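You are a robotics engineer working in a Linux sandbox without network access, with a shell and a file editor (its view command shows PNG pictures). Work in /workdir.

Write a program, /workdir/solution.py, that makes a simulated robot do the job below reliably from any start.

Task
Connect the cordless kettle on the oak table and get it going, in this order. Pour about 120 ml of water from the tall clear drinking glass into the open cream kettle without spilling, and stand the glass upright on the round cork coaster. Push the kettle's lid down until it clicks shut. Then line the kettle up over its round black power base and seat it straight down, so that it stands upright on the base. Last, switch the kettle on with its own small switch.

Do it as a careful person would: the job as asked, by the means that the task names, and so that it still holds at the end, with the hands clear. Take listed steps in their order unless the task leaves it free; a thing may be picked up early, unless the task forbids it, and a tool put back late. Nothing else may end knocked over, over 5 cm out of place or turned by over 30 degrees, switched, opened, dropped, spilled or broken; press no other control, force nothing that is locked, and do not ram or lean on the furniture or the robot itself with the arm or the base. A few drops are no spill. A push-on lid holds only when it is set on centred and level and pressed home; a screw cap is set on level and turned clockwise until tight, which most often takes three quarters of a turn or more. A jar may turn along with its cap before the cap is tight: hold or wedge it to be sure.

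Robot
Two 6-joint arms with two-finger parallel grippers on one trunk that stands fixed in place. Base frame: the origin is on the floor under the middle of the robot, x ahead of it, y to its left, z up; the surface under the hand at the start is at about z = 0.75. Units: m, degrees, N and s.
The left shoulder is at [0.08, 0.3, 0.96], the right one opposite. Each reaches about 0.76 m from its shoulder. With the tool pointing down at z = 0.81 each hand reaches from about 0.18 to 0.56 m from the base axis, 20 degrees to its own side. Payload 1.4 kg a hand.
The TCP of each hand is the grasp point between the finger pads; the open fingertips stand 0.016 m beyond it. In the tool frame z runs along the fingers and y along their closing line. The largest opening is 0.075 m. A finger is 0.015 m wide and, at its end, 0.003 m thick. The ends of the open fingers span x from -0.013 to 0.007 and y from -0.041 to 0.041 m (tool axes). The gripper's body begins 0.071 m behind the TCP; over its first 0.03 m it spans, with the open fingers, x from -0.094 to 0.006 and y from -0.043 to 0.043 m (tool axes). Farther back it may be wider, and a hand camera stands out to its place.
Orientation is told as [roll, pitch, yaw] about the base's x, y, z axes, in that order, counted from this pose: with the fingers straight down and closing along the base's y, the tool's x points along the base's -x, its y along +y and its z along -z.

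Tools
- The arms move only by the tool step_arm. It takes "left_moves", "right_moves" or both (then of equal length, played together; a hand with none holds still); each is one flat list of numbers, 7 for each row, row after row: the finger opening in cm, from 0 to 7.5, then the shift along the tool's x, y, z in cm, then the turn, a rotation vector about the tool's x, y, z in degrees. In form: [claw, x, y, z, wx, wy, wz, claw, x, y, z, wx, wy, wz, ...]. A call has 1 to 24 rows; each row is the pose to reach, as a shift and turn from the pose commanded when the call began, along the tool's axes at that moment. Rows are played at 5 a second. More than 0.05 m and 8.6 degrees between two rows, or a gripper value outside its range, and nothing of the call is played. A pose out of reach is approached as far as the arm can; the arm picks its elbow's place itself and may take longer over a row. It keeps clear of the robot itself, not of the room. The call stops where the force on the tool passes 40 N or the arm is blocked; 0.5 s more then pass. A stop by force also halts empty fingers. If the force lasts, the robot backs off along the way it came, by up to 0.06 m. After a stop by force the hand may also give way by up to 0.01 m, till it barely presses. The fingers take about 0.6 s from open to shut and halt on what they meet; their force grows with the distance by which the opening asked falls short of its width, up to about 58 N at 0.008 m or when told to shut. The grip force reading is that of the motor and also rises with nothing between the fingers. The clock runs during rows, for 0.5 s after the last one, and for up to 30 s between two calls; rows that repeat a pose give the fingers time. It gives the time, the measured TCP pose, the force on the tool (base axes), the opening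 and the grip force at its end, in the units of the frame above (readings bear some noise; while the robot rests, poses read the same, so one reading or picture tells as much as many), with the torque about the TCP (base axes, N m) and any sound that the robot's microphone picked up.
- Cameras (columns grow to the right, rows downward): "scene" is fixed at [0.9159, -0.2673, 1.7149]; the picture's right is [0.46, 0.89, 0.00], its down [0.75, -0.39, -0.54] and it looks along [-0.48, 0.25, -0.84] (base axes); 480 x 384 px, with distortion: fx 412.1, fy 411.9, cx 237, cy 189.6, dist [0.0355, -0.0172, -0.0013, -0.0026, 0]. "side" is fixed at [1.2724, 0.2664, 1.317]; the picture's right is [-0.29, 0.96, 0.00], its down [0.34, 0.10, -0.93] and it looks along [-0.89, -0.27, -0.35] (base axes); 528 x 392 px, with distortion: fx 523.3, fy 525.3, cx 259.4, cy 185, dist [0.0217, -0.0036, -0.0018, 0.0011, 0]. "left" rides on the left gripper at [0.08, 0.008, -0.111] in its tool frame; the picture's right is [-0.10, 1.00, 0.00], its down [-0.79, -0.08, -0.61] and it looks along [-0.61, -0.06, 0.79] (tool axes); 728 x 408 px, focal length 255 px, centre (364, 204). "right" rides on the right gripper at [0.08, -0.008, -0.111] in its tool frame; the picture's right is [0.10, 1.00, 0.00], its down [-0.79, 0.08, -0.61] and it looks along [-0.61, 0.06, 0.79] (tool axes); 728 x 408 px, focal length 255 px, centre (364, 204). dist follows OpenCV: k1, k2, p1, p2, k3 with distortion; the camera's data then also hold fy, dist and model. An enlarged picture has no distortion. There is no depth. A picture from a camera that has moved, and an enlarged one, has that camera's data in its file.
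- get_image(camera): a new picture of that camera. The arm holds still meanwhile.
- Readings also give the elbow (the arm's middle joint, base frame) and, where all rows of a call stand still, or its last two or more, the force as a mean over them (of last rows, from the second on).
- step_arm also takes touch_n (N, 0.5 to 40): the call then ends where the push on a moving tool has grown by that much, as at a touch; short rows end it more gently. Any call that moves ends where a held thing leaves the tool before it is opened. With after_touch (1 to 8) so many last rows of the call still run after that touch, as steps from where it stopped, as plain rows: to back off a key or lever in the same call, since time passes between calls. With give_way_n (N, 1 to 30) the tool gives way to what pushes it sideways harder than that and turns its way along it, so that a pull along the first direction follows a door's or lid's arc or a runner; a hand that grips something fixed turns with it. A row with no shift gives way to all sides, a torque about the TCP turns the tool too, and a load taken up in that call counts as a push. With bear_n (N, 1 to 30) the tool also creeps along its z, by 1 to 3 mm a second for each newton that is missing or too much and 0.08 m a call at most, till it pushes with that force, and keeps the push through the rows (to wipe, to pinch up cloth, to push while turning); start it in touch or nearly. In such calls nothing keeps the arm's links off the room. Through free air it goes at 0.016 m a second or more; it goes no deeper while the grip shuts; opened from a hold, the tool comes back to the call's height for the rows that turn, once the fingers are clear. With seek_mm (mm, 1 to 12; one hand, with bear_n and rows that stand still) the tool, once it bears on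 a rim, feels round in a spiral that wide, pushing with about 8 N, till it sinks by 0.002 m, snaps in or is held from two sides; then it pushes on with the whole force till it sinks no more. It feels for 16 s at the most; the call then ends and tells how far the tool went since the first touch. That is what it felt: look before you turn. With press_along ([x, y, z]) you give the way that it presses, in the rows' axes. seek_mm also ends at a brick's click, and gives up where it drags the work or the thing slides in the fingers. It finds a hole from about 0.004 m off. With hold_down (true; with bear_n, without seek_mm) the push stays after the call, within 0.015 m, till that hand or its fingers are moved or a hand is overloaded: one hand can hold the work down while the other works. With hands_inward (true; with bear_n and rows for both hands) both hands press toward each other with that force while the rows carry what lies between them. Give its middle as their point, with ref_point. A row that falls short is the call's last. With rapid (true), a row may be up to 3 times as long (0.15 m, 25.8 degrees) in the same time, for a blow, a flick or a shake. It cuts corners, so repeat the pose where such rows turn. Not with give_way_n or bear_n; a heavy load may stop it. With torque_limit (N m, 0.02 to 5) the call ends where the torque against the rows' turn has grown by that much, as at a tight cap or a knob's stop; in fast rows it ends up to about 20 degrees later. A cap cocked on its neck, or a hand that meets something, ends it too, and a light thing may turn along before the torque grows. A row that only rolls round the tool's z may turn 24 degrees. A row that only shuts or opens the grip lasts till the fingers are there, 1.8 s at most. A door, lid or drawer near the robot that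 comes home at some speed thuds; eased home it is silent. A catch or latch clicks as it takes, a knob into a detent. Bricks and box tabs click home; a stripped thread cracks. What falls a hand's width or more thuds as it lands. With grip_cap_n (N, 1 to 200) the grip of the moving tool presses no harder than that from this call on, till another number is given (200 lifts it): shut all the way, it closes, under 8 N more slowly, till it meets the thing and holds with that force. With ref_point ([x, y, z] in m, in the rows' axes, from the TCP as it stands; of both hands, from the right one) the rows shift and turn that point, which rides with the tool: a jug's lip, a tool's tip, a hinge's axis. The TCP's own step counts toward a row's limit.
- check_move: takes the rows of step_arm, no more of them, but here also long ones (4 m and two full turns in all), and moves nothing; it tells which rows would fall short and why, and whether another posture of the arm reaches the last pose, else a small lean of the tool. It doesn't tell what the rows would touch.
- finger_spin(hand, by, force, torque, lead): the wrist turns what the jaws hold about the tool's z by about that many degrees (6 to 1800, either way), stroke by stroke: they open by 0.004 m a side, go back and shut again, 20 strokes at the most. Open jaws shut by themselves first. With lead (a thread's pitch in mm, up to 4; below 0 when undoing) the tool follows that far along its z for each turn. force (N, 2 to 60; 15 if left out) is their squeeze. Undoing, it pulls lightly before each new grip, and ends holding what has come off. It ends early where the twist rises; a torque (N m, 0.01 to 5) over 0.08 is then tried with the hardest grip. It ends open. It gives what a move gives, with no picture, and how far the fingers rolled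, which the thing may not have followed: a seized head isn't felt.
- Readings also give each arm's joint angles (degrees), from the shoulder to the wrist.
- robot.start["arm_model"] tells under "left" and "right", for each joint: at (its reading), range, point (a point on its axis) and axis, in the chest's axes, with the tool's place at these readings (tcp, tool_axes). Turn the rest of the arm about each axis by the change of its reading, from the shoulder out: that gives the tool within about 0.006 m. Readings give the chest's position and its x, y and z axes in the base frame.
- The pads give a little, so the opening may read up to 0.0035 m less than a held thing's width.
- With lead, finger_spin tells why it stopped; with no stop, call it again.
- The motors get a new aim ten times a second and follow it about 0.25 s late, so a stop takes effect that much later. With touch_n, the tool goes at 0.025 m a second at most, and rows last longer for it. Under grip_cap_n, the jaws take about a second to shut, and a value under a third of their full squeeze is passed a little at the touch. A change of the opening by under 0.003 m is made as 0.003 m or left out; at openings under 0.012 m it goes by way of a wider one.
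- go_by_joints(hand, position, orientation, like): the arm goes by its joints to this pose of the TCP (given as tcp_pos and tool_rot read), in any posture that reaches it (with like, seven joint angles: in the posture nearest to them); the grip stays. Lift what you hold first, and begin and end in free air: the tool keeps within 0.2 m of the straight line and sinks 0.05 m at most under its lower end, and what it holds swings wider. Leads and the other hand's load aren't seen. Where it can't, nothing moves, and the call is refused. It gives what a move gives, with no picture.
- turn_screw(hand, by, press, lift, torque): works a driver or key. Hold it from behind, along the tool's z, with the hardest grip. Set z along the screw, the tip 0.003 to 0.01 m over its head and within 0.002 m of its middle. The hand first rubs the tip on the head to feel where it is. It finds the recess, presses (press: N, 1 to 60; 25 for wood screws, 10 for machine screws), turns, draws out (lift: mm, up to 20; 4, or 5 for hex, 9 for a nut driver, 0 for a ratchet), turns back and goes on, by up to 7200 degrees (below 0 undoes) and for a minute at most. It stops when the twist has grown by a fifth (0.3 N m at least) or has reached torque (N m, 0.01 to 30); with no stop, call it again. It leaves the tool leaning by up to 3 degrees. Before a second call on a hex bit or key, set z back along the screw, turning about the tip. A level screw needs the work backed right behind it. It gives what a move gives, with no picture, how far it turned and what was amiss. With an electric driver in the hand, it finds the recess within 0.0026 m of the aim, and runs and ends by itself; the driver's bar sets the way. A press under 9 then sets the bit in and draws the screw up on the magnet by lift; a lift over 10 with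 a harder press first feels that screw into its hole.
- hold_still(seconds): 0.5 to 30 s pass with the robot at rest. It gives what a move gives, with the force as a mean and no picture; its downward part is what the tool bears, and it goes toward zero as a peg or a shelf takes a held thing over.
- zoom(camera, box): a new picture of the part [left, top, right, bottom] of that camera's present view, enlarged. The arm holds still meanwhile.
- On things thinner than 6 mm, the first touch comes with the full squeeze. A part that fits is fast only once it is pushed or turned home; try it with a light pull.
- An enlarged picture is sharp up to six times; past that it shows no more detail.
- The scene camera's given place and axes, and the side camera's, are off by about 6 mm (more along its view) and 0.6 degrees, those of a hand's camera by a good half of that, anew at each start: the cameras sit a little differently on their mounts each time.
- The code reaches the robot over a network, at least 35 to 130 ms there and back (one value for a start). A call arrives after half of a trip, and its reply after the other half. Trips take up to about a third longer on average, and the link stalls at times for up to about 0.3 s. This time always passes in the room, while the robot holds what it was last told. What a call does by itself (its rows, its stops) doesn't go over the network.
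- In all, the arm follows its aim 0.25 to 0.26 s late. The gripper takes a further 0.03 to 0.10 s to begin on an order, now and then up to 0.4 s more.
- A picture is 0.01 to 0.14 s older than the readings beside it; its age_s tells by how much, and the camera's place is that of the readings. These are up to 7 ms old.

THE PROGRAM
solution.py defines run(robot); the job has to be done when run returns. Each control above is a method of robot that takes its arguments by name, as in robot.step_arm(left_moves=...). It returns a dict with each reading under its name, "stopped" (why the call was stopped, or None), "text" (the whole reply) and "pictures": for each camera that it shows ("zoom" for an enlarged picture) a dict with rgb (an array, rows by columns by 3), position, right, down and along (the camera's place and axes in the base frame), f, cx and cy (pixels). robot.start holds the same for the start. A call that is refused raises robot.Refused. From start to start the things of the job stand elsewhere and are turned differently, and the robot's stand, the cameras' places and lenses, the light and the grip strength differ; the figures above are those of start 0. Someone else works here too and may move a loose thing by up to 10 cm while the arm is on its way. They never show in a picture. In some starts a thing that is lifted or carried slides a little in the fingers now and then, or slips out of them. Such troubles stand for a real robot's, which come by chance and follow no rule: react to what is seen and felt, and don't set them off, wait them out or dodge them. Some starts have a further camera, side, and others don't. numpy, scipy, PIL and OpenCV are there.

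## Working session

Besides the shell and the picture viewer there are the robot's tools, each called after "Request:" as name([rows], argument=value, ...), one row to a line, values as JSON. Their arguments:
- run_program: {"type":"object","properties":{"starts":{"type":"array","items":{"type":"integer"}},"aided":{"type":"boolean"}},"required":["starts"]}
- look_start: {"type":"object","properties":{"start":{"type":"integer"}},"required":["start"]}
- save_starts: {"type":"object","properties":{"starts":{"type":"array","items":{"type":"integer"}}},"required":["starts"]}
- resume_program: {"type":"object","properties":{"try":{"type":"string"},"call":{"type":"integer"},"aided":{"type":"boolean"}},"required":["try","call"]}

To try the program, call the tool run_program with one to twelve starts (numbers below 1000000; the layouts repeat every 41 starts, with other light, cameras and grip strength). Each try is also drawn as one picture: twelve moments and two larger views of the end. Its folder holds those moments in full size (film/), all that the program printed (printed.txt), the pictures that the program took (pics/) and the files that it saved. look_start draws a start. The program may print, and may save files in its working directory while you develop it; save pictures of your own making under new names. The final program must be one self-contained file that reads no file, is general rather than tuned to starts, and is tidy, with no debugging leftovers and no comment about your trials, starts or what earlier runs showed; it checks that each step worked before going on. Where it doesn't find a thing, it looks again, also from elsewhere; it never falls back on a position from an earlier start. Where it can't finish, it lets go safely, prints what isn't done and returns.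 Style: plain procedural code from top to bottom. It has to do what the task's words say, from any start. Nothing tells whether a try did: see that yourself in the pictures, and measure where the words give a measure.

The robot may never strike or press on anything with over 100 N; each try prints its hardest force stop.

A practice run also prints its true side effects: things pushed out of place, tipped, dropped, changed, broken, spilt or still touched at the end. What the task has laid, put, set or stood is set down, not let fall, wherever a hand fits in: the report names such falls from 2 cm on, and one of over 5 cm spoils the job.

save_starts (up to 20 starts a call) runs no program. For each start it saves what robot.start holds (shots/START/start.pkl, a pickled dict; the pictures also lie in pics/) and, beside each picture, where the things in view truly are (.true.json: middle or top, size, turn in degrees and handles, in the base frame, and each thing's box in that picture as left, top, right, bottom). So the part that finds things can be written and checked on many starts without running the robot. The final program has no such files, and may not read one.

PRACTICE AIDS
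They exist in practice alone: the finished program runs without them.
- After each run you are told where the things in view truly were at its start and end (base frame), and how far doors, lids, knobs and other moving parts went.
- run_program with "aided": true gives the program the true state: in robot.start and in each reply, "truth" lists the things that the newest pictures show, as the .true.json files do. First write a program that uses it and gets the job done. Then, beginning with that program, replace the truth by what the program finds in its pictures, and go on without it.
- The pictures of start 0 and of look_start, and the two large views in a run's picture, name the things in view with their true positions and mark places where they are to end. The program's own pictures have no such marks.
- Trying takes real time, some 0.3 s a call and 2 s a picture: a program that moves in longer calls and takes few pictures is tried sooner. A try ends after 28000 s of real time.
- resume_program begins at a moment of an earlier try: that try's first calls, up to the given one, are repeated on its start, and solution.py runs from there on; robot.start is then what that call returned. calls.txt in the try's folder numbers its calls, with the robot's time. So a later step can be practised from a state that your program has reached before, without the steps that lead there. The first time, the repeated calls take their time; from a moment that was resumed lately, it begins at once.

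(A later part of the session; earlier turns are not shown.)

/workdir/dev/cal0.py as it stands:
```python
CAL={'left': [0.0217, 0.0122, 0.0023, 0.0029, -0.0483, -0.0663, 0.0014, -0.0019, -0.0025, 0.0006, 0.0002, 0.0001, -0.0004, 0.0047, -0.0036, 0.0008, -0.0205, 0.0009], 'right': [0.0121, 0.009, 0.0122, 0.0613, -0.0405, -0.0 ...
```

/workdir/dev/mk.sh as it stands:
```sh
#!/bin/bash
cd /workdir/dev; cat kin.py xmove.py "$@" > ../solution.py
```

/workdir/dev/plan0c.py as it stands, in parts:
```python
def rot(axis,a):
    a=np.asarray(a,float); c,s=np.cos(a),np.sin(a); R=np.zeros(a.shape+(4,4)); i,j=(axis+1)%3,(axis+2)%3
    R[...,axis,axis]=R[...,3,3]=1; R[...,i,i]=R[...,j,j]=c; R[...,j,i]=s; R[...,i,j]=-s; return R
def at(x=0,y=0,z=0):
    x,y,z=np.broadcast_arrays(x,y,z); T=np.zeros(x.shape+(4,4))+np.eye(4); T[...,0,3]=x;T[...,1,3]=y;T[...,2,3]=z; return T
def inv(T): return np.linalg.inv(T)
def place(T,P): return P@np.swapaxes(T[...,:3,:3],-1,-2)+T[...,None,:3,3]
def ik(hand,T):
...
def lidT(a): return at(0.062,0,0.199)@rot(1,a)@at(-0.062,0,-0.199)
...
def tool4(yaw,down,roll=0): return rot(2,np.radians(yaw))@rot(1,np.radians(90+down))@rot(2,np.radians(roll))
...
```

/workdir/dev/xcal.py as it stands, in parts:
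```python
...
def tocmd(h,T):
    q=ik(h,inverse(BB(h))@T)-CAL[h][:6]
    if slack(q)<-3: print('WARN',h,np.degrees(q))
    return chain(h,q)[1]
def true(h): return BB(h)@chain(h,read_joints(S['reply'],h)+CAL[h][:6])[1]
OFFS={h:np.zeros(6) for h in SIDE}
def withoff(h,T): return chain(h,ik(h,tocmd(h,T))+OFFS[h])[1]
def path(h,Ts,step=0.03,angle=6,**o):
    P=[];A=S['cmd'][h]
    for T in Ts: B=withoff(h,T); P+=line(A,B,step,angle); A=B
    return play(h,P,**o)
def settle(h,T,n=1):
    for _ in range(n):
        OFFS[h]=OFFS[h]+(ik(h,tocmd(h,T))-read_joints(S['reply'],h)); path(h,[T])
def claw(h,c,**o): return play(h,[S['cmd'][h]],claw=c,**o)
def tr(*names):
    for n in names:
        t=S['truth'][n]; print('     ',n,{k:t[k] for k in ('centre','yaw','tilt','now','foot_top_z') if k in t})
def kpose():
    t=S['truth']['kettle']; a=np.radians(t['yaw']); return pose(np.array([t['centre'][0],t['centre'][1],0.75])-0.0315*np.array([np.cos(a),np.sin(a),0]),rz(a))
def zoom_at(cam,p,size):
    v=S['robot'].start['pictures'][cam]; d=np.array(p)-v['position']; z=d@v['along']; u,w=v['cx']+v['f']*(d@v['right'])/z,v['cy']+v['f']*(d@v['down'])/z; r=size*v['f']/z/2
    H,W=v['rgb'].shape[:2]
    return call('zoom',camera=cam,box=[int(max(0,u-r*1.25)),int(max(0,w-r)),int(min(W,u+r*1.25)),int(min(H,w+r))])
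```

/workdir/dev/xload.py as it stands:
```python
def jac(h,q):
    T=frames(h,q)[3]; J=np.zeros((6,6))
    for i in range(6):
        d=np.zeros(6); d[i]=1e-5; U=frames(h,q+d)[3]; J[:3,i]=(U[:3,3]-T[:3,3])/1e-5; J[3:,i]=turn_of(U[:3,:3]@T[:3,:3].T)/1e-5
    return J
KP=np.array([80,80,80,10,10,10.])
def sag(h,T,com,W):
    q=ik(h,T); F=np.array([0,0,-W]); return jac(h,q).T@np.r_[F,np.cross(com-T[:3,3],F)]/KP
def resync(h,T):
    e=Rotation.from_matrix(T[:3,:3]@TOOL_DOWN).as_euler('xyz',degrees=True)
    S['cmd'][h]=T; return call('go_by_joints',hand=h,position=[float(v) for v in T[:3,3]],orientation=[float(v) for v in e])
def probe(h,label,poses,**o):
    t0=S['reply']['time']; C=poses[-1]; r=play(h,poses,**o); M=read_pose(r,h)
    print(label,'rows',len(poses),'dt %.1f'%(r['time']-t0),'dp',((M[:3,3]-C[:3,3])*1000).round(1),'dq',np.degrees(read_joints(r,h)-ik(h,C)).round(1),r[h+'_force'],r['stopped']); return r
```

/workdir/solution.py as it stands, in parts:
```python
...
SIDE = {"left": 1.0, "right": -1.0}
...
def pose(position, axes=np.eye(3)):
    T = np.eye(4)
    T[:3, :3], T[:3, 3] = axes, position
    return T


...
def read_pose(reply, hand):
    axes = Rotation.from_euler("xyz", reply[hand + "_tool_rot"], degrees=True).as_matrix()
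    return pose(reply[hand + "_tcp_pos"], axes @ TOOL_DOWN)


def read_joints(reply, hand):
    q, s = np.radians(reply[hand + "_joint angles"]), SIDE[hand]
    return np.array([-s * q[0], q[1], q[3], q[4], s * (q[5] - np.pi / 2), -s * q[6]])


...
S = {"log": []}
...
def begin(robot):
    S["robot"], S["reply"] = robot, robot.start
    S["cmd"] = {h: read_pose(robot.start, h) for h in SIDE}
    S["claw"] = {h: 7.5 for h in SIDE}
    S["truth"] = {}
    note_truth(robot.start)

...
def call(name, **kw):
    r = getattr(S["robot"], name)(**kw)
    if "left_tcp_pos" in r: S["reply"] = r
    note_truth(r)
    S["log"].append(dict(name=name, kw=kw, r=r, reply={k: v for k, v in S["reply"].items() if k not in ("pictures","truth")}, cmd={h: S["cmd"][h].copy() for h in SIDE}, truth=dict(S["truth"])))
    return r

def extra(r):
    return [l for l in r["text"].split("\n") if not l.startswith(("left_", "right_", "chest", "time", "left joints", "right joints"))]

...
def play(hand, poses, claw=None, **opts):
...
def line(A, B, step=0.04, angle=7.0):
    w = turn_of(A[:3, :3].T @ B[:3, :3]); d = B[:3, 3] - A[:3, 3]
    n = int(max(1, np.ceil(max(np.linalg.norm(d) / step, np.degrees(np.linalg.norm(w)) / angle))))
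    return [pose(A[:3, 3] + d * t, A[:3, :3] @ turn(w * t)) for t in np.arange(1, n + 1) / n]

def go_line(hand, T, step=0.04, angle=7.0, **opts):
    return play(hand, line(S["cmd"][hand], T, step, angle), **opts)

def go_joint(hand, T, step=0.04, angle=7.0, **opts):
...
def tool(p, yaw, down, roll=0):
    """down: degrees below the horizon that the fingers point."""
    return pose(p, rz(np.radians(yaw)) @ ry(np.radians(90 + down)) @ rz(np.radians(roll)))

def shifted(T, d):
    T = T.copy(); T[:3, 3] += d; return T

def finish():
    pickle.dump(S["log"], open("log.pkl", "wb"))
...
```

View /workdir/runs/006_start0/film.png

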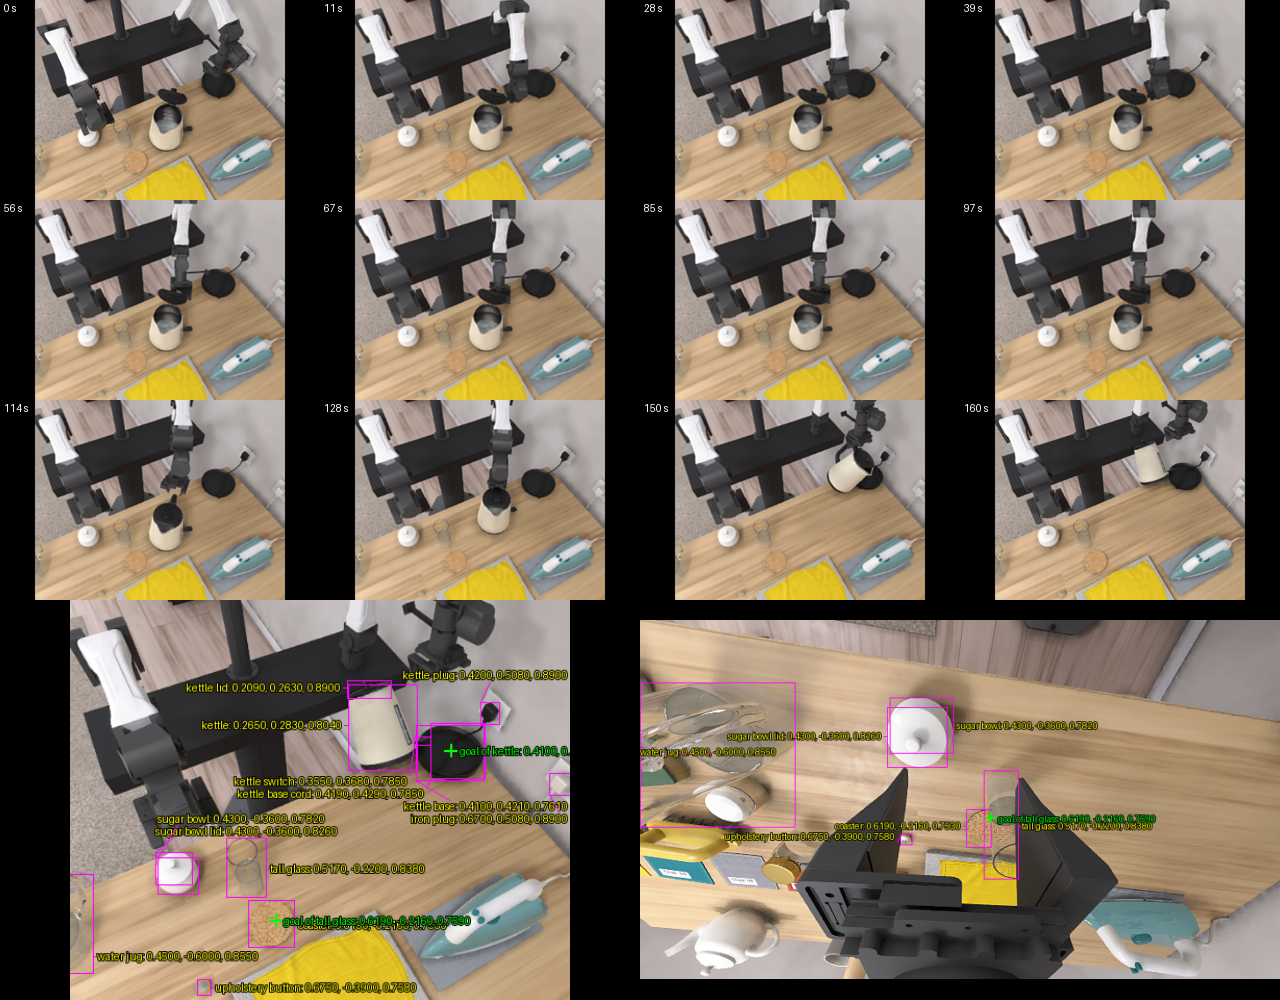

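```bash
cd /workdir; cat >> dev/xload.py <<'E'
def kpts():
    t=S['truth']; return np.array([t['kettle']['centre'],t['kettle']['handles'][0],t['kettle lid']['pivot'],t['kettle switch']['pivot']])
def kfull():
    if 'kloc' not in S: S['kloc']=place(inv(kpose()),kpts())
    A,B=S['kloc'],kpts(); R=Rotation.align_vectors(B-B.mean(0),A-A.mean(0))[0].as_matrix(); return pose(B.mean(0)-R@A.mean(0),R)
def ks(h,label,r=None):
    K=kfull(); T=true(h); G=inv(K)@T; C=S['cmd'][h]; M=read_pose(S['reply'],h)
    print('   %-8s K'%label,K[:3,3].round(3),'ypr',Rotation.from_matrix(K[:3,:3]).as_euler('ZYX',degrees=True).round(1),'foot',S['truth']['kettle']['foot_top_z'][0],'tcp in K',(G[:3,3]*1000).round(0),'down %.1f'%np.degrees(np.arcsin(-G[2,2])),
      'dp %.0f'%(1000*np.linalg.norm(M[:3,3]-C[:3,3])),'dq',np.degrees(read_joints(S['reply'],h)-ik(h,C)).round(1),'w',S['reply'][h+'_grip_width'],S['reply']['stopped'] or '')
E
cat > dev/e4.py <<'E'
def run(robot):
  begin(robot); kfull()
  try:
    for h in SIDE: go_line(h,shifted(S['cmd'][h],[0,0,0.1]))
    h='right'; g=S['truth']['tall glass']['centre']
    G=at(z=0.115)@tool4(0,15); G0=at(g[0],g[1],0.75)@rot(2,np.radians(10))
    go_joint(h,tocmd(h,G0@at(-0.08,0,0.1)@G)); path(h,[G0@at(-0.07)@G]); path(h,[G0@G],step=0.02); claw(h,0)
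    T=G0@at(0,0,0.02)@G
    def go(label,Ts,n=0):
        P=[];A=S['cmd'][h]
        for T in Ts:
            OFFS[h]=-sag(h,T,(T@inv(G)@[0,0,0.06,1])[:3],4.7); B=withoff(h,T); P+=line(A,B,0.02,5); A=B
        r=probe(h,label,(P+[A]*n)[:24]); tr('tall glass'); return r
    go('lift',[T])
    for x in (0.06,0.12,0.16):
        T=G0@at(x,0,0.03)@G
        r=go('out %.2f'%x,[T],10)
        if r['stopped']: break
        r=go(' roll',[T@rot(2,np.radians(-a)) for a in (2,4,6,8,10)])
        if r['stopped']: break
        r=go(' back',[T])
        if r['stopped']: break
        r=go(' level',[T@rot(1,np.radians(-12))],10)
        if r['stopped']: break
        r=go(' roll',[T@rot(1,np.radians(-12))@rot(2,np.radians(-a)) for a in (2,4,6,8,10)])
        if r['stopped']: break
        r=go(' back',[T])
        if r['stopped']: break
    if not r['stopped']: go('home',[G0@at(0,0,0.02)@G]); go('down',[G0@at(0,0,-0.003)@G]); OFFS[h]*=0; path(h,[G0@G],step=0.01)
    claw(h,7.5); go_line(h,S['cmd'][h]@at(0,0,-0.08)); go_line(h,shifted(S['cmd'][h],[-0.05,0,0.2]))
    h='left'; K=kpose()
    def L(a,d=0): return pose((K@lidT(np.radians(a))@[-0.02,0,0.204+d,1])[:3],(K@tool4(180,40))[:3,:3])@at(z=-0.014)
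    go_joint(h,tocmd(h,L(82,0.08)),claw=6); settle(h,L(82,0.08))
    for d in (0.05,0.04,0.03,0.02,0.01,0,-0.01):
        path(h,[L(82,d)],step=0.015); print('lid',d,S['truth']['kettle lid']['now'],extra(S['reply']))
    OFFS[h]=np.zeros(6); K2=at(0.5,0.06,0.75)@rot(2,np.radians(150))
    def tip(x,z,down): return at(x,0,z)@tool4(180,down)@at(z=-0.016)
    for name,g in [('abut50',tip(0.068,0.125,50)),('abut40',tip(0.067,0.13,40)),('abut30',tip(0.069,0.115,30)),('abut58',tip(0.070,0.125,58)),('free50',tip(0.085,0.125,50)),('top70',tip(0.076,0.163,70)),('top10',tip(0.064,0.176,12)),('pad60',tip(0.116,0.125,60)),
                   ('side0',at(0.124,0,0.11)@tool4(100,15)@at(z=0.0)),('side25',at(0.124,0,0.11)@tool4(100,15)@at(z=0.025))]:
        K=kpose(); T=K@g; OFFS[h]=np.zeros(6); print(name,np.degrees(ik(h,T)).round(0))
        go_joint(h,tocmd(h,at(z=0.04)@T@at(z=-0.1)),claw=4.5); path(h,[T@at(z=-0.06)]); settle(h,T@at(z=-0.06)); path(h,[T],step=0.015); claw(h,0); ks(h,'grip')
        O=OFFS[h].copy()
        def carry(Ks,Ws):
            P=[]
            for A,W in zip(Ks,Ws): OFFS[h]=O-sag(h,A@g,(A@[0.01,0,0.09,1])[:3],W); P+=line(P[-1] if P else S['cmd'][h],withoff(h,A@g),0.03,6)
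            return play(h,P)
        r=carry([at(z=z)@K for z in np.linspace(0,0.03,10)],np.minimum(np.linspace(0,12,10),8.5)); ks(h,'lift')
        if not r['stopped']:
            Ks=line(at(z=0.03)@K,at(z=0.03)@K2,0.015,3); r=carry(Ks+[Ks[-1]]*8,[8.5]*24); ks(h,'moved')
            if name in('abut50','side25'): zoom_at('side',[*K2[:2,3],0.9],0.35); call('get_image',camera=h)
        if not r['stopped']:
            r=carry([at(z=z)@K2 for z in (0.02,0.01,0,0,0,0,0,0)],[8.5,8.5,8.5,6,4,2,0,0]); ks(h,'down')
        claw(h,4.5); go_line(h,S['cmd'][h]@at(z=-0.07),step=0.02); ks(h,'off')
        if r['stopped']: resync(h,shifted(S['cmd'][h],[0,0,0.02]))
        if S['truth']['kettle']['tilt']>3: break
        if name=='pad60':
            pass
  finally: finish()
E
dev/mk.sh plan0c.py cal0.py xcal.py xload.py e4.py; python3 - <<'E'
exec(open('/workdir/solution.py').read())
K=at(0.5,0.06,0.75)@rot(2,np.radians(150))
for y in (100,260):
  g=at(0.124,0,0.11)@tool4(y,15); print(np.degrees(ik('left',K@g)))
E
```

```text
[ -5.6138  49.4604  85.7394  87.6384 -69.3314 134.742 ]
[ -51.0118   45.56     91.5921   78.3316   71.467  -126.9379]
```

```bash
cd /workdir; python3 - <<'E'
s=open('dev/e4.py').read()
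s=s.replace(""",
                   ('side0',at(0.124,0,0.11)@tool4(100,15)@at(z=0.0)),('side25',at(0.124,0,0.11)@tool4(100,15)@at(z=0.025))]:""","]:")
open('dev/e4.py','w').write(s)
E
dev/mk.sh plan0c.py cal0.py xcal.py xload.py e4.py; python3 -c "import ast;ast.parse(open('solution.py').read())"
```

```text
(no output)
```

Request:
run_program(starts=[0], aided=true)

```text
start 0: the program ran to its end; ended at 170 s after 110 calls; force stops 0; side effects: none; picture: runs/007_start0/film.png
truly, at the start (base frame, m): tall glass middle [0.517, -0.22, 0.838], turned -179.0 degrees; kettle middle [0.548, -0.017, 0.848], turned 136.0 degrees; coaster middle [0.619, -0.216, 0.753], turned 92.0 degrees; kettle lid middle [0.532, -0.002, 1.006], turned to 81.8 degrees (shut 0.0, open 82.0); kettle base top [0.431, 0.361, 0.767], turned -53.0 degrees; kettle switch middle [0.598, 0.069, 0.772], turned to 0.0 degrees (shut 0.0, open 14.0); sugar bowl lid middle [0.43, -0.36, 0.826], turned 90.0 degrees; sugar bowl middle [0.43, -0.36, 0.782], turned 90.0 degrees; kettle base middle [0.431, 0.361, 0.761], turned -53.0 degrees; kettle base cord middle [0.451, 0.4, 0.79]; kettle plug middle [0.42, 0.508, 0.89], turned 0.0 degrees; water jug middle [0.45, -0.6, 0.855], turned 120.0 degrees; upholstery button middle [0.675, -0.39, 0.758], turned 90.0 degrees; iron plug middle [0.67, 0.508, 0.89], turned 0.0 degrees; lid middle [0.71, -0.6, 0.839], turned 90.0 degrees; dial middle [0.6, -0.68, 0.798], turned to 0.0 degrees (shut 0.0, open 355.0)
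truly, at the end (base frame, m): tall glass middle [0.643, -0.195, 0.844], turned -179.0 degrees; kettle middle [0.471, 0.075, 0.848], turned 150.0 degrees; coaster middle [0.619, -0.216, 0.753], turned 91.0 degrees; kettle lid middle [0.495, 0.06, 0.949], turned to -0.0 degrees (shut 0.0, open 82.0); kettle base top [0.431, 0.361, 0.767], turned -53.0 degrees; kettle switch middle [0.498, 0.17, 0.772], turned to 0.0 degrees (shut 0.0, open 14.0); kettle base middle [0.431, 0.361, 0.761], turned -53.0 degrees; kettle base cord middle [0.451, 0.4, 0.79]; sugar bowl lid middle [0.43, -0.36, 0.826], turned 90.0 degrees; sugar bowl middle [0.43, -0.36, 0.782], turned 90.0 degrees; kettle plug middle [0.42, 0.508, 0.89], turned 0.0 degrees; upholstery button middle [0.675, -0.39, 0.758], turned 90.0 degrees
truly, parts that move: kettle lid turns from 0 (shut) to 82 (open) degrees: 81.8 at the start, -0 to 81.8 on the way, -0 at the end; kettle switch turns from 0 (shut) to 14 (open) degrees: 0 at the start, 0 to 0 on the way, 0 at the end; dial turns from 0 (shut) to 355 (open) degrees: 0 at the start, 0 to 0 on the way, 0 at the end; iron heat dial turns from 0 (shut) to 270 (open) degrees: 0 at the start, 0 to 0 on the way, 0 at the end
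5 ] ypr [153.   -0.1   0. ] foot 0.75 tcp in K [117.  -9. 186.] down 50.1 dp 3 dq [ 0.   0.7 -0.4 -0.3 -0.2  0.1] w 0.0449 
top70 [-30.  20.  93.  47.   1.  -3.]
   grip     K [0.479 0.065 0.75 ] ypr [153.   -0.1   0. ] foot 0.75 tcp in K [ 81.  -1. 183.] down 69.0 dp 6 dq [ 0.1 -0.7 -0.2  0.2  0.   0. ] w 0.0238 
   lift     K [0.461 0.074 0.759] ypr [153.4  -6.9  -0. ] foot 0.749 tcp in K [ 81.  -2. 185.] down 62.5 dp 51 dq [ 0.1  3.   3.2  3.7 -0.1 -0. ] w 0.0238 
   moved    K [0.464 0.075 0.765] ypr [149.9 -11.3  -0.1] foot 0.749 tcp in K [ 81.  -3. 184.] down 57.9 dp 47 dq [-0.3  1.8  3.   5.   0.2 -0.3] w 0.0238 
   down     K [0.465 0.077 0.754] ypr [150.3  -3.   -0.4] foot 0.749 tcp in K [ 79.  -3. 183.] down 71.3 dp 30 dq [-0.1 -2.3 -0.3  7.  -0.1 -0.3] w 0.0238 
   off      K [0.475 0.077 0.75 ] ypr [143.4  -0.   -0.1] foot 0.75 tcp in K [ 74.  12. 237.] down 70.4 dp 7 dq [ 0.1  0.4  0.8 -0.7  0.7  0.2] w 0.0446 
top10 [-20.  -0. 157. -54. -17.   4.]
   grip     K [0.475 0.077 0.75 ] ypr [143.9   0.1   0. ] foot 0.75 tcp in K [ 84.  -1. 173.] down 13.2 dp 4 dq [-0.  -0.6  0.6  0.8  0.2  0.4] w 0.0238 
   lift     K [0.451 0.093 0.762] ypr [143.5  -9.4   0.2] foot 0.749 tcp in K [ 83.  -2. 177.] down 3.3 dp 104 dq [-0.1  3.3  3.5 12.9  1.3  0.2] w 0.0238 
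   moved    K [0.448 0.086 0.772] ypr [149.2 -17.9   0.2] foot 0.748 tcp in K [ 83.  -2. 173.] down -6.8 dp 0 dq [-0.  -0.  -0.  -0.1 -0.1  0. ] w 0.0238 stopped in row 11 (left hand): the arm was blocked; the commanded pose is now the measured one
   off      K [0.446 0.087 0.75 ] ypr [149.8   0.1  -0. ] foot 0.75 tcp in K [ 87.  -1. 231.] down 9.6 dp 8 dq [ 0.1  1.  -0.3 -2.4 -0.   0. ] w 0.0446 
pad60 [-28.  -3. 131.  22.  -1.   2.]
   grip     K [0.446 0.087 0.75 ] ypr [149.8   0.1  -0. ] foot 0.75 tcp in K [125.  -1. 137.] down 60.3 dp 3 dq [ 0.2 -0.4 -0.1  0.2 -0.3  0.1] w 0.0228 
   lift     K [0.442 0.089 0.764] ypr [149.8 -10.7  -0.5] foot 0.749 tcp in K [125.  -2. 138.] down 44.7 dp 49 dq [-0.1  3.   2.3  4.2  0.2  0.1] w 0.0228 
   moved    K [0.469 0.076 0.774] ypr [149.4 -19.4  -0.6] foot 0.748 tcp in K [125.  -3. 137.] down 34.6 dp 39 dq [-0.1  0.1  1.   7.3  0.2 -0.1] w 0.0228 
   down     K [0.497 0.059 0.75 ] ypr [150.   -0.1   0.1] foot 0.75 tcp in K [124.  -1. 137.] down 59.9 dp 4 dq [-0.1 -0.7  0.3 -0.3 -0.  -0.3] w 0.0228 
   off      K [0.497 0.059 0.75 ] ypr [150.   -0.1   0.1] foot 0.75 tcp in K [160.   1. 188.] down 61.1 dp 6 dq [ 0.3  0.5  0.9 -0.8 -0.3  0. ] w 0.0446
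```

```bash
cd /workdir; cut -c1-230 runs/007_start0/printed.txt | head -90; ls runs/007_start0/pics | grep png
```

```text
lift rows 4 dt 1.4 dp [-14.7  -2.2 -47.3] dq [ 0.   2.4  1.4  5.   0.  -0.1] [1.0, 0.6, -8.1] None
      tall glass {'centre': [0.514, -0.221, 0.848], 'yaw': -179.0, 'tilt': 1, 'foot_top_z': [0.759, 0.937]}
out 0.06 rows 14 dt 3.4 dp [-14.3  -3.1 -39.3] dq [-0.   0.7  2.   4.8  0.1 -0.2] [-4.4, -0.9, -2.0] None
      tall glass {'centre': [0.575, -0.211, 0.871], 'yaw': -179.0, 'tilt': 1, 'foot_top_z': [0.782, 0.96]}
 roll rows 5 dt 1.6 dp [-13.6  -2.4 -41.8] dq [-0.1  1.3  1.6  4.9  0.1  0.6] [-4.5, -1.4, -2.4] None
      tall glass {'centre': [0.577, -0.217, 0.869], 'yaw': -177.0, 'tilt': 9, 'foot_top_z': [0.777, 0.961]}
 back rows 3 dt 1.2 dp [-14.1  -1.2 -43.3] dq [ 0.2  1.2  1.7  5.1  0.1 -0.6] [-2.7, -0.3, -2.3] None
      tall glass {'centre': [0.574, -0.208, 0.867], 'yaw': -179.0, 'tilt': 0, 'foot_top_z': [0.779, 0.955]}
 level rows 13 dt 3.2 dp [ -6.4   0.2 -41.3] dq [ 0.1  1.2  1.   5.8 -0.1 -0.2] [0.4, 0.1, -1.6] None
      tall glass {'centre': [0.584, -0.206, 0.872], 'yaw': -179.0, 'tilt': 13, 'foot_top_z': [0.778, 0.966]}
 roll rows 5 dt 1.7 dp [ -6.   -1.6 -42. ] dq [-0.1  1.2  1.   5.9 -0.   0.6] [-2.4, -1.4, -1.6] None
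      tall glass {'centre': [0.585, -0.215, 0.872], 'yaw': -177.0, 'tilt': 15, 'foot_top_z': [0.776, 0.967]}
 back rows 4 dt 1.4 dp [-14.5  -1.9 -52.2] dq [ 0.2  2.3  1.6  5.  -0.1 -0.3] [-0.2, 0.4, -8.9] None
      tall glass {'centre': [0.573, -0.209, 0.857], 'yaw': -179.0, 'tilt': 1, 'foot_top_z': [0.768, 0.946]}
out 0.12 rows 13 dt 3.2 dp [-14.   -1.7 -41.8] dq [ 0.1  0.8  2.   4.7 -0.2 -0.3] [-4.0, 0.3, -4.1] None
      tall glass {'centre': [0.634, -0.199, 0.872], 'yaw': -179.0, 'tilt': 1, 'foot_top_z': [0.784, 0.961]}
 roll rows 5 dt 1.6 dp [-13.5  -3.3 -44. ] dq [-0.1  1.   1.7  5.2  0.1  0.6] [-4.4, -0.8, -3.5] None
      tall glass {'centre': [0.635, -0.208, 0.871], 'yaw': -177.0, 'tilt': 9, 'foot_top_z': [0.779, 0.963]}
 back rows 3 dt 1.2 dp [-13.4  -1.7 -45.2] dq [ 0.1  1.2  1.6  5.3  0.  -0.6] [-5.8, -0.6, -2.1] None
      tall glass {'centre': [0.634, -0.199, 0.869], 'yaw': -179.0, 'tilt': 0, 'foot_top_z': [0.781, 0.957]}
 level rows 13 dt 3.7 dp [-11.4  -0.7 -72.4] dq [ 0.2  1.8  1.3 11.1 -0.1 -0.2] [1.9, 0.7, -1.1] stopped in row 13 (right hand): the arm was blocked; the commanded pose is now the measured one
      tall glass {'centre': [0.632, -0.198, 0.847], 'yaw': -179.0, 'tilt': 7, 'foot_top_z': [0.755, 0.938]}
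lid 0.05 81.8 ['stops so far: 1']
lid 0.04 81.8 ['stops so far: 1']
lid 0.03 81.8 ['stops so far: 1']
lid 0.02 81.8 ['stops so far: 1']
lid 0.01 81.8 ['stops so far: 1']
lid 0 79.2 ['stops so far: 1']
lid -0.01 31.0 ['stops so far: 1']
abut50 [-30.  36.  84.  20.  -9.  11.]
   grip     K [ 0.57  -0.039  0.75 ] ypr [136.   0.  -0.] foot 0.75 tcp in K [ 81.  -0. 132.] down 50.7 dp 4 dq [ 0.2 -0.2  0.5  0.2  0.1  0.2] w 0.0198 
   lift     K [ 0.557 -0.031  0.755] ypr [136.1  -3.4   0.6] foot 0.749 tcp in K [ 80.  -2. 136.] down 49.4 dp 106 dq [0.3 4.7 3.9 9.2 1.4 0. ] w 0.0198 
   moved    K [0.479 0.061 0.758] ypr [149.2  -6.5   0.2] foot 0.749 tcp in K [ 79.  -4. 136.] down 45.5 dp 88 dq [-0.2  4.5  2.7  9.4 -0.3  0.1] w 0.0201 
   down     K [0.493 0.054 0.75 ] ypr [149.3   0.1   0.2] foot 0.75 tcp in K [ 84.  -4. 134.] down 51.8 dp 9 dq [-0.1 -0.7  0.1  2.2 -0.7  0.2] w 0.0201 
   off      K [0.493 0.054 0.75 ] ypr [149.3   0.1   0.2] foot 0.75 tcp in K [117.  -2. 184.] down 50.4 dp 5 dq [-0.   1.2 -0.3 -0.7 -0.1  0.1] w 0.0452 
abut40 [-29.   8. 131.  -8.  -2.   1.]
   grip     K [0.492 0.054 0.75 ] ypr [148.8  -0.1   0.1] foot 0.75 tcp in K [ 83.  -1. 133.] down 40.7 dp 6 dq [ 0.3  0.1  0.6 -0.1 -0.1 -0.1] w 0.0201 
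   lift     K [0.476 0.063 0.757] ypr [149.   -6.1   0. ] foot 0.749 tcp in K [ 79.  -2. 136.] down 35.9 dp 103 dq [ 0.3  4.7  3.7 10.   0.1 -0.2] w 0.0201 
   moved    K [0.477 0.065 0.758] ypr [149.8  -6.1   0.1] foot 0.749 tcp in K [ 79.  -4. 136.] down 36.1 dp 104 dq [-0.1  4.1  4.  10.5  0.  -0.2] w 0.0201 
   down     K [0.495 0.056 0.75 ] ypr [149.2  -0.1  -0.1] foot 0.75 tcp in K [ 84.  -3. 133.] down 41.9 dp 8 dq [ 0.   0.   0.   1.8 -0.4 -0. ] w 0.0201 
   off      K [0.495 0.056 0.75 ] ypr [149.2  -0.1  -0.1] foot 0.75 tcp in K [129.  -1. 180.] down 39.9 dp 4 dq [ 0.3  0.9  0.  -1.1 -0.7  0.1] w 0.0452 
abut30 [-28.   9. 143. -32.  -2.   1.]
   grip     K [0.495 0.056 0.75 ] ypr [149.2  -0.1  -0.1] foot 0.75 tcp in K [ 88.  -0. 117.] down 30.7 dp 6 dq [ 0.5  0.1  0.6  0.1 -0.5 -0.2] w 0.0185 
   lift     K [0.482 0.062 0.754] ypr [149.9  -3.2   0.1] foot 0.75 tcp in K [ 88.  -2. 117.] down 30.8 dp 0 dq [-0.1  0.   0.1 -0.2  0.1 -0. ] w 0.0185 stopped in row 10 (left hand): the arm was blocked; the commanded pose is now
   off      K [0.482 0.062 0.75 ] ypr [149.3  -0.1  -0.1] foot 0.75 tcp in K [134.   2. 170.] down 32.4 dp 7 dq [ 0.   0.3 -0.3 -1.6 -0.2  0.1] w 0.0455 
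abut58 [-29.  14. 113.  21.  -1.   2.]
   grip     K [0.485 0.061 0.75 ] ypr [149.   -0.2  -0.1] foot 0.75 tcp in K [ 86.  -1. 140.] down 58.5 dp 8 dq [ 0.2 -1.3 -0.1  1.5 -0.  -0.2] w 0.0205 
   lift     K [0.474 0.066 0.758] ypr [149.   -6.2  -0. ] foot 0.75 tcp in K [ 81.  -2. 140.] down 51.7 dp 68 dq [ 0.2  3.4  3.5  5.2  0.2 -0.2] w 0.0205 
   moved    K [0.473 0.067 0.762] ypr [148.9  -9.7  -0.1] foot 0.749 tcp in K [ 78.  -4. 139.] down 48.6 dp 67 dq [-0.3  2.2  3.3  7.2  0.2 -0. ] w 0.0205 
   down     K [0.498 0.054 0.75 ] ypr [149.2  -0.1  -0.1] foot 0.75 tcp in K [ 86.  -3. 139.] down 58.8 dp 9 dq [-0.2 -1.5  0.1  1.6 -0.2  0. ] w 0.0205 
   off      K [0.498 0.054 0.75 ] ypr [149.2  -0.1  -0.1] foot 0.75 tcp in K [119.  -0. 187.] down 59.4 dp 4 dq [-0.1  0.5  0.1  0.2 -0.1  0.1] w 0.0446 
free50 [-29.  10. 122.   8.  -2.   2.]
   grip     K [0.497 0.054 0.75 ] ypr [149.   -0.2  -0.1] foot 0.75 tcp in K [100.  -1. 132.] down 50.3 dp 5 dq [ 0.  -0.7  1.  -0.   0.3 -0.3] w 0.0198 
   lift     K [0.476 0.067 0.764] ypr [148.4 -11.1  -0.5] foot 0.749 tcp in K [ 89.  -2. 132.] down 37.3 dp 77 dq [ 0.2  3.9  3.   7.   0.5 -0.2] w 0.0198 
   moved    K [0.473 0.069 0.766] ypr [148.5 -12.4  -0.1] foot 0.749 tcp in K [ 87.  -3. 133.] down 35.6 dp 73 dq [-0.1  3.7  2.6  7.   0.   0.1] w 0.0198 
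   down     K [0.474 0.069 0.767] ypr [149.1 -13.4  -0.2] foot 0.749 tcp in K [ 84.  -3. 128.] down 31.5 dp 32 dq [-0.1 -2.2 -1.4 -1.8 -0.2 -0. ] w 0.0198 
   off      K [0.479 0.065 0.75 ] ypr [153.   -0.1   0. ] foot 0.75 tcp in K [117.  -9. 186.] down 50.1 dp 3 dq [ 0.   0.7 -0.4 -0.3 -0.2  0.1] w 0.0449 
top70 [-30.  20.  93.  47.   1.  -3.]
   grip     K [0.479 0.065 0.75 ] ypr [153.   -0.1   0. ] foot 0.75 tcp in K [ 81.  -1. 183.] down 69.0 dp 6 dq [ 0.1 -0.7 -0.2  0.2  0.   0. ] w 0.0238 
   lift     K [0.461 0.074 0.759] ypr [153.4  -6.9  -0. ] foot 0.749 tcp in K [ 81.  -2. 185.] down 62.5 dp 51 dq [ 0.1  3.   3.2  3.7 -0.1 -0. ] w 0.0238 
   moved    K [0.464 0.075 0.765] ypr [149.9 -11.3  -0.1] foot 0.749 tcp in K [ 81.  -3. 184.] down 57.9 dp 47 dq [-0.3  1.8  3.   5.   0.2 -0.3] w 0.0238 
   down     K [0.465 0.077 0.754] ypr [150.3  -3.   -0.4] foot 0.749 tcp in K [ 79.  -3. 183.] down 71.3 dp 30 dq [-0.1 -2.3 -0.3  7.  -0.1 -0.3] w 0.0238 
   off      K [0.475 0.077 0.75 ] ypr [143.4  -0.   -0.1] foot 0.75 tcp in K [ 74.  12. 237.] down 70.4 dp 7 dq [ 0.1  0.4  0.8 -0.7  0.7  0.2] w 0.0446 
top10 [-20.  -0. 157. -54. -17.   4.]
   grip     K [0.475 0.077 0.75 ] ypr [143.9   0.1   0. ] foot 0.75 tcp in K [ 84.  -1. 173.] down 13.2 dp 4 dq [-0.  -0.6  0.6  0.8  0.2  0.4] w 0.0238 
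   lift     K [0.451 0.093 0.762] ypr [143.5  -9.4   0.2] foot 0.749 tcp in K [ 83.  -2. 177.] down 3.3 dp 104 dq [-0.1  3.3  3.5 12.9  1.3  0.2] w 0.0238 
   moved    K [0.448 0.086 0.772] ypr [149.2 -17.9   0.2] foot 0.748 tcp in K [ 83.  -2. 173.] down -6.8 dp 0 dq [-0.  -0.  -0.  -0.1 -0.1  0. ] w 0.0238 stopped in row 11 (left hand): the arm was blocked; the commanded pose is no
   off      K [0.446 0.087 0.75 ] ypr [149.8   0.1  -0. ] foot 0.75 tcp in K [ 87.  -1. 231.] down 9.6 dp 8 dq [ 0.1  1.  -0.3 -2.4 -0.   0. ] w 0.0446 
pad60 [-28.  -3. 131.  22.  -1.   2.]
   grip     K [0.446 0.087 0.75 ] ypr [149.8   0.1  -0. ] foot 0.75 tcp in K [125.  -1. 137.] down 60.3 dp 3 dq [ 0.2 -0.4 -0.1  0.2 -0.3  0.1] w 0.0228 
   lift     K [0.442 0.089 0.764] ypr [149.8 -10.7  -0.5] foot 0.749 tcp in K [125.  -2. 138.] down 44.7 dp 49 dq [-0.1  3.   2.3  4.2  0.2  0.1] w 0.0228 
   moved    K [0.469 0.076 0.774] ypr [149.4 -19.4  -0.6] foot 0.748 tcp in K [125.  -3. 137.] down 34.6 dp 39 dq [-0.1  0.1  1.   7.3  0.2 -0.1] w 0.0228 
   down     K [0.497 0.059 0.75 ] ypr [150.   -0.1   0.1] foot 0.75 tcp in K [124.  -1. 137.] down 59.9 dp 4 dq [-0.1 -0.7  0.3 -0.3 -0.  -0.3] w 0.0228 
   off      K [0.497 0.059 0.75 ] ypr [150.   -0.1   0.1] foot 0.75 tcp in K [160.   1. 188.] down 61.1 dp 6 dq [ 0.3  0.5  0.9 -0.8 -0.3  0. ] w 0.0446 
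000_left.png
000_right.png
000_scene.png
000_side.png
047_zoom.png
048_left.png
```

```bash
cd /workdir; cat > dev/e5.py <<'E'
def run(robot):
  begin(robot)
  try:
    for h in SIDE: go_line(h,shifted(S['cmd'][h],[0,0,0.1]))
    h='right'; g=S['truth']['tall glass']['centre']
    G=at(z=0.115)@tool4(0,15); G0=at(g[0],g[1],0.75)@rot(2,np.radians(10))
    go_joint(h,tocmd(h,G0@at(-0.08,0,0.1)@G)); path(h,[G0@at(-0.07)@G]); path(h,[G0@G],step=0.02); claw(h,0)
    go_line(h,shifted(S['cmd'][h],[0,0,0.22]))
    def fix(r,T):
        if r['stopped']:
            r=resync(h,T); M=read_pose(r,h); print('      resync dp',((M[:3,3]-T[:3,3])*1000).round(1),np.degrees(read_joints(r,h)-ik(h,T)).round(1),r[h+'_force'],r['stopped'])
            return True
    for x in (0.5,0.62,0.70):
        for down in (35,20,5,-10):
            T=tool([x,-0.28,1.12],0,down); print(x,down,np.degrees(ik(h,T)).round(0))
            r=probe(h,'  to   ',line(S['cmd'][h],T)); fix(r,T)
            for name,d in (('up',[0,0,0.03]),('down',[0,0,-0.03]),('out',[0.03,0,0])):
                A=shifted(T,-np.array(d)); r=probe(h,'  %-5s'%name,line(T,A,0.03)+line(A,T,0.015))
                if fix(r,T): continue
                if name!='out': r=probe(h,'   stand',[T]*8); fix(r,T)
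    T=tool([0.70,-0.28,1.12],0,0); A=shifted(T,[0,0,0.03]); resync(h,T)
    for o in (dict(),dict(rapid=True),dict(touch_n=40),dict(torque_limit=5),dict(give_way_n=30),dict(grip_cap_n=200)):
        r=probe(h,str(o),[A]+line(A,T,0.015),**o); fix(r,T)
  finally: finish()
E
dev/mk.sh plan0c.py cal0.py xcal.py xload.py e5.py; python3 -c "import ast;ast.parse(open('solution.py').read())"
```

```text
(no output)
```

Request:
run_program(starts=[0], aided=true)

```text
start 0: the program crashed; ended at 104 s after 63 calls; force stops 1, the hardest at 40 N; side effects: glass is still touched; picture: runs/008_start0/film.png
truly, at the start (base frame, m): tall glass middle [0.517, -0.22, 0.838], turned -179.0 degrees; kettle middle [0.548, -0.017, 0.848], turned 136.0 degrees; coaster middle [0.619, -0.216, 0.753], turned 92.0 degrees; kettle lid middle [0.532, -0.002, 1.006], turned to 81.8 degrees (shut 0.0, open 82.0); kettle base top [0.431, 0.361, 0.767], turned -53.0 degrees; kettle switch middle [0.598, 0.069, 0.772], turned to 0.0 degrees (shut 0.0, open 14.0); sugar bowl lid middle [0.43, -0.36, 0.826], turned 90.0 degrees; sugar bowl middle [0.43, -0.36, 0.782], turned 90.0 degrees; kettle base middle [0.431, 0.361, 0.761], turned -53.0 degrees; kettle base cord middle [0.451, 0.4, 0.79]; kettle plug middle [0.42, 0.508, 0.89], turned 0.0 degrees; water jug middle [0.45, -0.6, 0.855], turned 120.0 degrees; upholstery button middle [0.675, -0.39, 0.758], turned 90.0 degrees; iron plug middle [0.67, 0.508, 0.89], turned 0.0 degrees; lid middle [0.71, -0.6, 0.839], turned 90.0 degrees; dial middle [0.6, -0.68, 0.798], turned to 0.0 degrees (shut 0.0, open 355.0)
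truly, at the end (base frame, m): tall glass middle [0.64, -0.276, 0.987], turned 175.0 degrees; kettle middle [0.548, -0.017, 0.848], turned 136.0 degrees; coaster middle [0.619, -0.216, 0.753], turned 92.0 degrees; kettle lid middle [0.532, -0.002, 1.006], turned to 81.8 degrees (shut 0.0, open 82.0); kettle base top [0.431, 0.361, 0.767], turned -53.0 degrees; kettle switch middle [0.598, 0.069, 0.772], turned to 0.0 degrees (shut 0.0, open 14.0); kettle plug middle [0.42, 0.508, 0.89], turned 0.0 degrees; kettle base cord middle [0.451, 0.4, 0.79]; kettle base middle [0.431, 0.361, 0.761], turned -53.0 degrees; upholstery button middle [0.675, -0.39, 0.758], turned 90.0 degrees; spare sofa leg middle [0.85, -0.44, 0.879], turned 94.0 degrees; armrest cover middle [0.82, -0.166, 0.765], its own corners [[0.944, -0.323, 0.765], [0.943, -0.029, 0.765], [0.716, -0.019, 0.769], [0.716, -0.311, 0.766]], 100% lying open; sugar bowl lid middle [0.43, -0.36, 0.826], turned 90.0 degrees; pressing board middle [0.822, -0.17, 0.757], turned 90.0 degrees; sugar bowl middle [0.43, -0.36, 0.782], turned 90.0 degrees; iron plug middle [0.67, 0.508, 0.89], turned 0.0 degrees
truly, parts that move: kettle lid turns from 0 (shut) to 82 (open) degrees: 81.8 at the start, 81.8 to 81.8 on the way, 81.8 at the end; kettle switch turns from 0 (shut) to 14 (open) degrees: 0 at the start, 0 to 0 on the way, 0 at the end; dial turns from 0 (shut) to 355 (open) degrees: 0 at the start, 0 to 0 on the way, 0 at the end
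2] dq [-0.   2.8  1.9  5.5  0.2  0.3] [-4.3, 0.9, -8.1] None
   stand rows 8 dt 2.8 dp [  -7.    -0.4 -102.1] dq [-0.   3.7  2.6 10.9  0.2  0.3] [1.1, 0.2, -0.9] stopped in row 8 (right hand): the arm was blocked; the commanded pose is now the measured one
      resync dp [ -2.3  -0.5 -72.7] [-0.1  2.7  2.1  6.9  0.2  0.3] [2.1, 0.2, -7.8] None
  down  rows 5 dt 2.1 dp [ -8.1  -0.1 -84. ] dq [-0.   1.9  1.9 12.   0.2  0.3] [-0.3, 0.2, -1.8] stopped in row 5 (right hand): the arm was blocked; the commanded pose is now the measured one
      resync dp [ -2.3   0.5 -58.2] [-0.   1.8  1.8  6.2  0.2  0.2] [-5.6, -0.3, -6.4] None
  out   rows 5 dt 1.6 dp [ -3.4  -0.1 -48.3] dq [-0.   1.   1.9  5.4  0.2  0.2] [-6.2, -0.2, -4.8] None
0.7 35 [ 2. 53. 14. 58. -2.  1.]
  to    rows 7 dt 2.0 dp [-20.3   2.8 -21.9] dq [ 0.4 -3.4  8.8 -9.  -0.2 -0.3] [-10.6, 0.6, -8.3] None
  up    rows 5 dt 1.6 dp [-18.3   2.1 -18.3] dq [  0.3  -4.1  10.2 -10.7  -0.1  -0.3] [-9.4, -0.1, -6.9] None
   stand rows 8 dt 2.2 dp [-23.1   1.6 -47.1] dq [ 0.3 -3.9 13.6 -9.8 -0.1 -0.3] [-30.0, -0.7, -20.3] None
  down  rows 5 dt 0.8 dp [-31.    2.5 -91.6] dq [ 0.4 -0.9 14.  -6.1 -0.  -0.4] [11.2, 0.4, 0.1] stopped in row 2 (right hand): the force on the tool passed its limit at 40 N (the readings are from after the stop); the commanded pose is now the measured one
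Traceback (most recent call last):
  File "solution.py", line 294, in run
    if fix(r,T): continue
       ~~~^^^^^
  File "solution.py", line 286, in fix
    r=resync(h,T); M=read_pose(r,h); print('      resync dp',((M[:3,3]-T[:3,3])*1000).round(1),np.degrees(read_joints(r,h)-ik(h,T)).round(1),r[h+'_force'],r['stopped'])
  File "solution.py", line 263, in resync
    S['cmd'][h]=T; return call('go_by_joints',hand=h,position=[float(v) for v in T[:3,3]],orientation=[float(v) for v in e])
                          ~~~~^^^^^^^^^^^^^^^^^^^^^^^^^^^^^^^^^^^^^^^^^^^^^^^^^^^^^^^^^^^^^^^^^^^^^^^^^^^^^^^^^^^^^^^^^^^^^^
  File "solution.py", line 114, in call
    r = getattr(S["robot"], name)(**kw)
Refused: it found no way there; nothing moved
```

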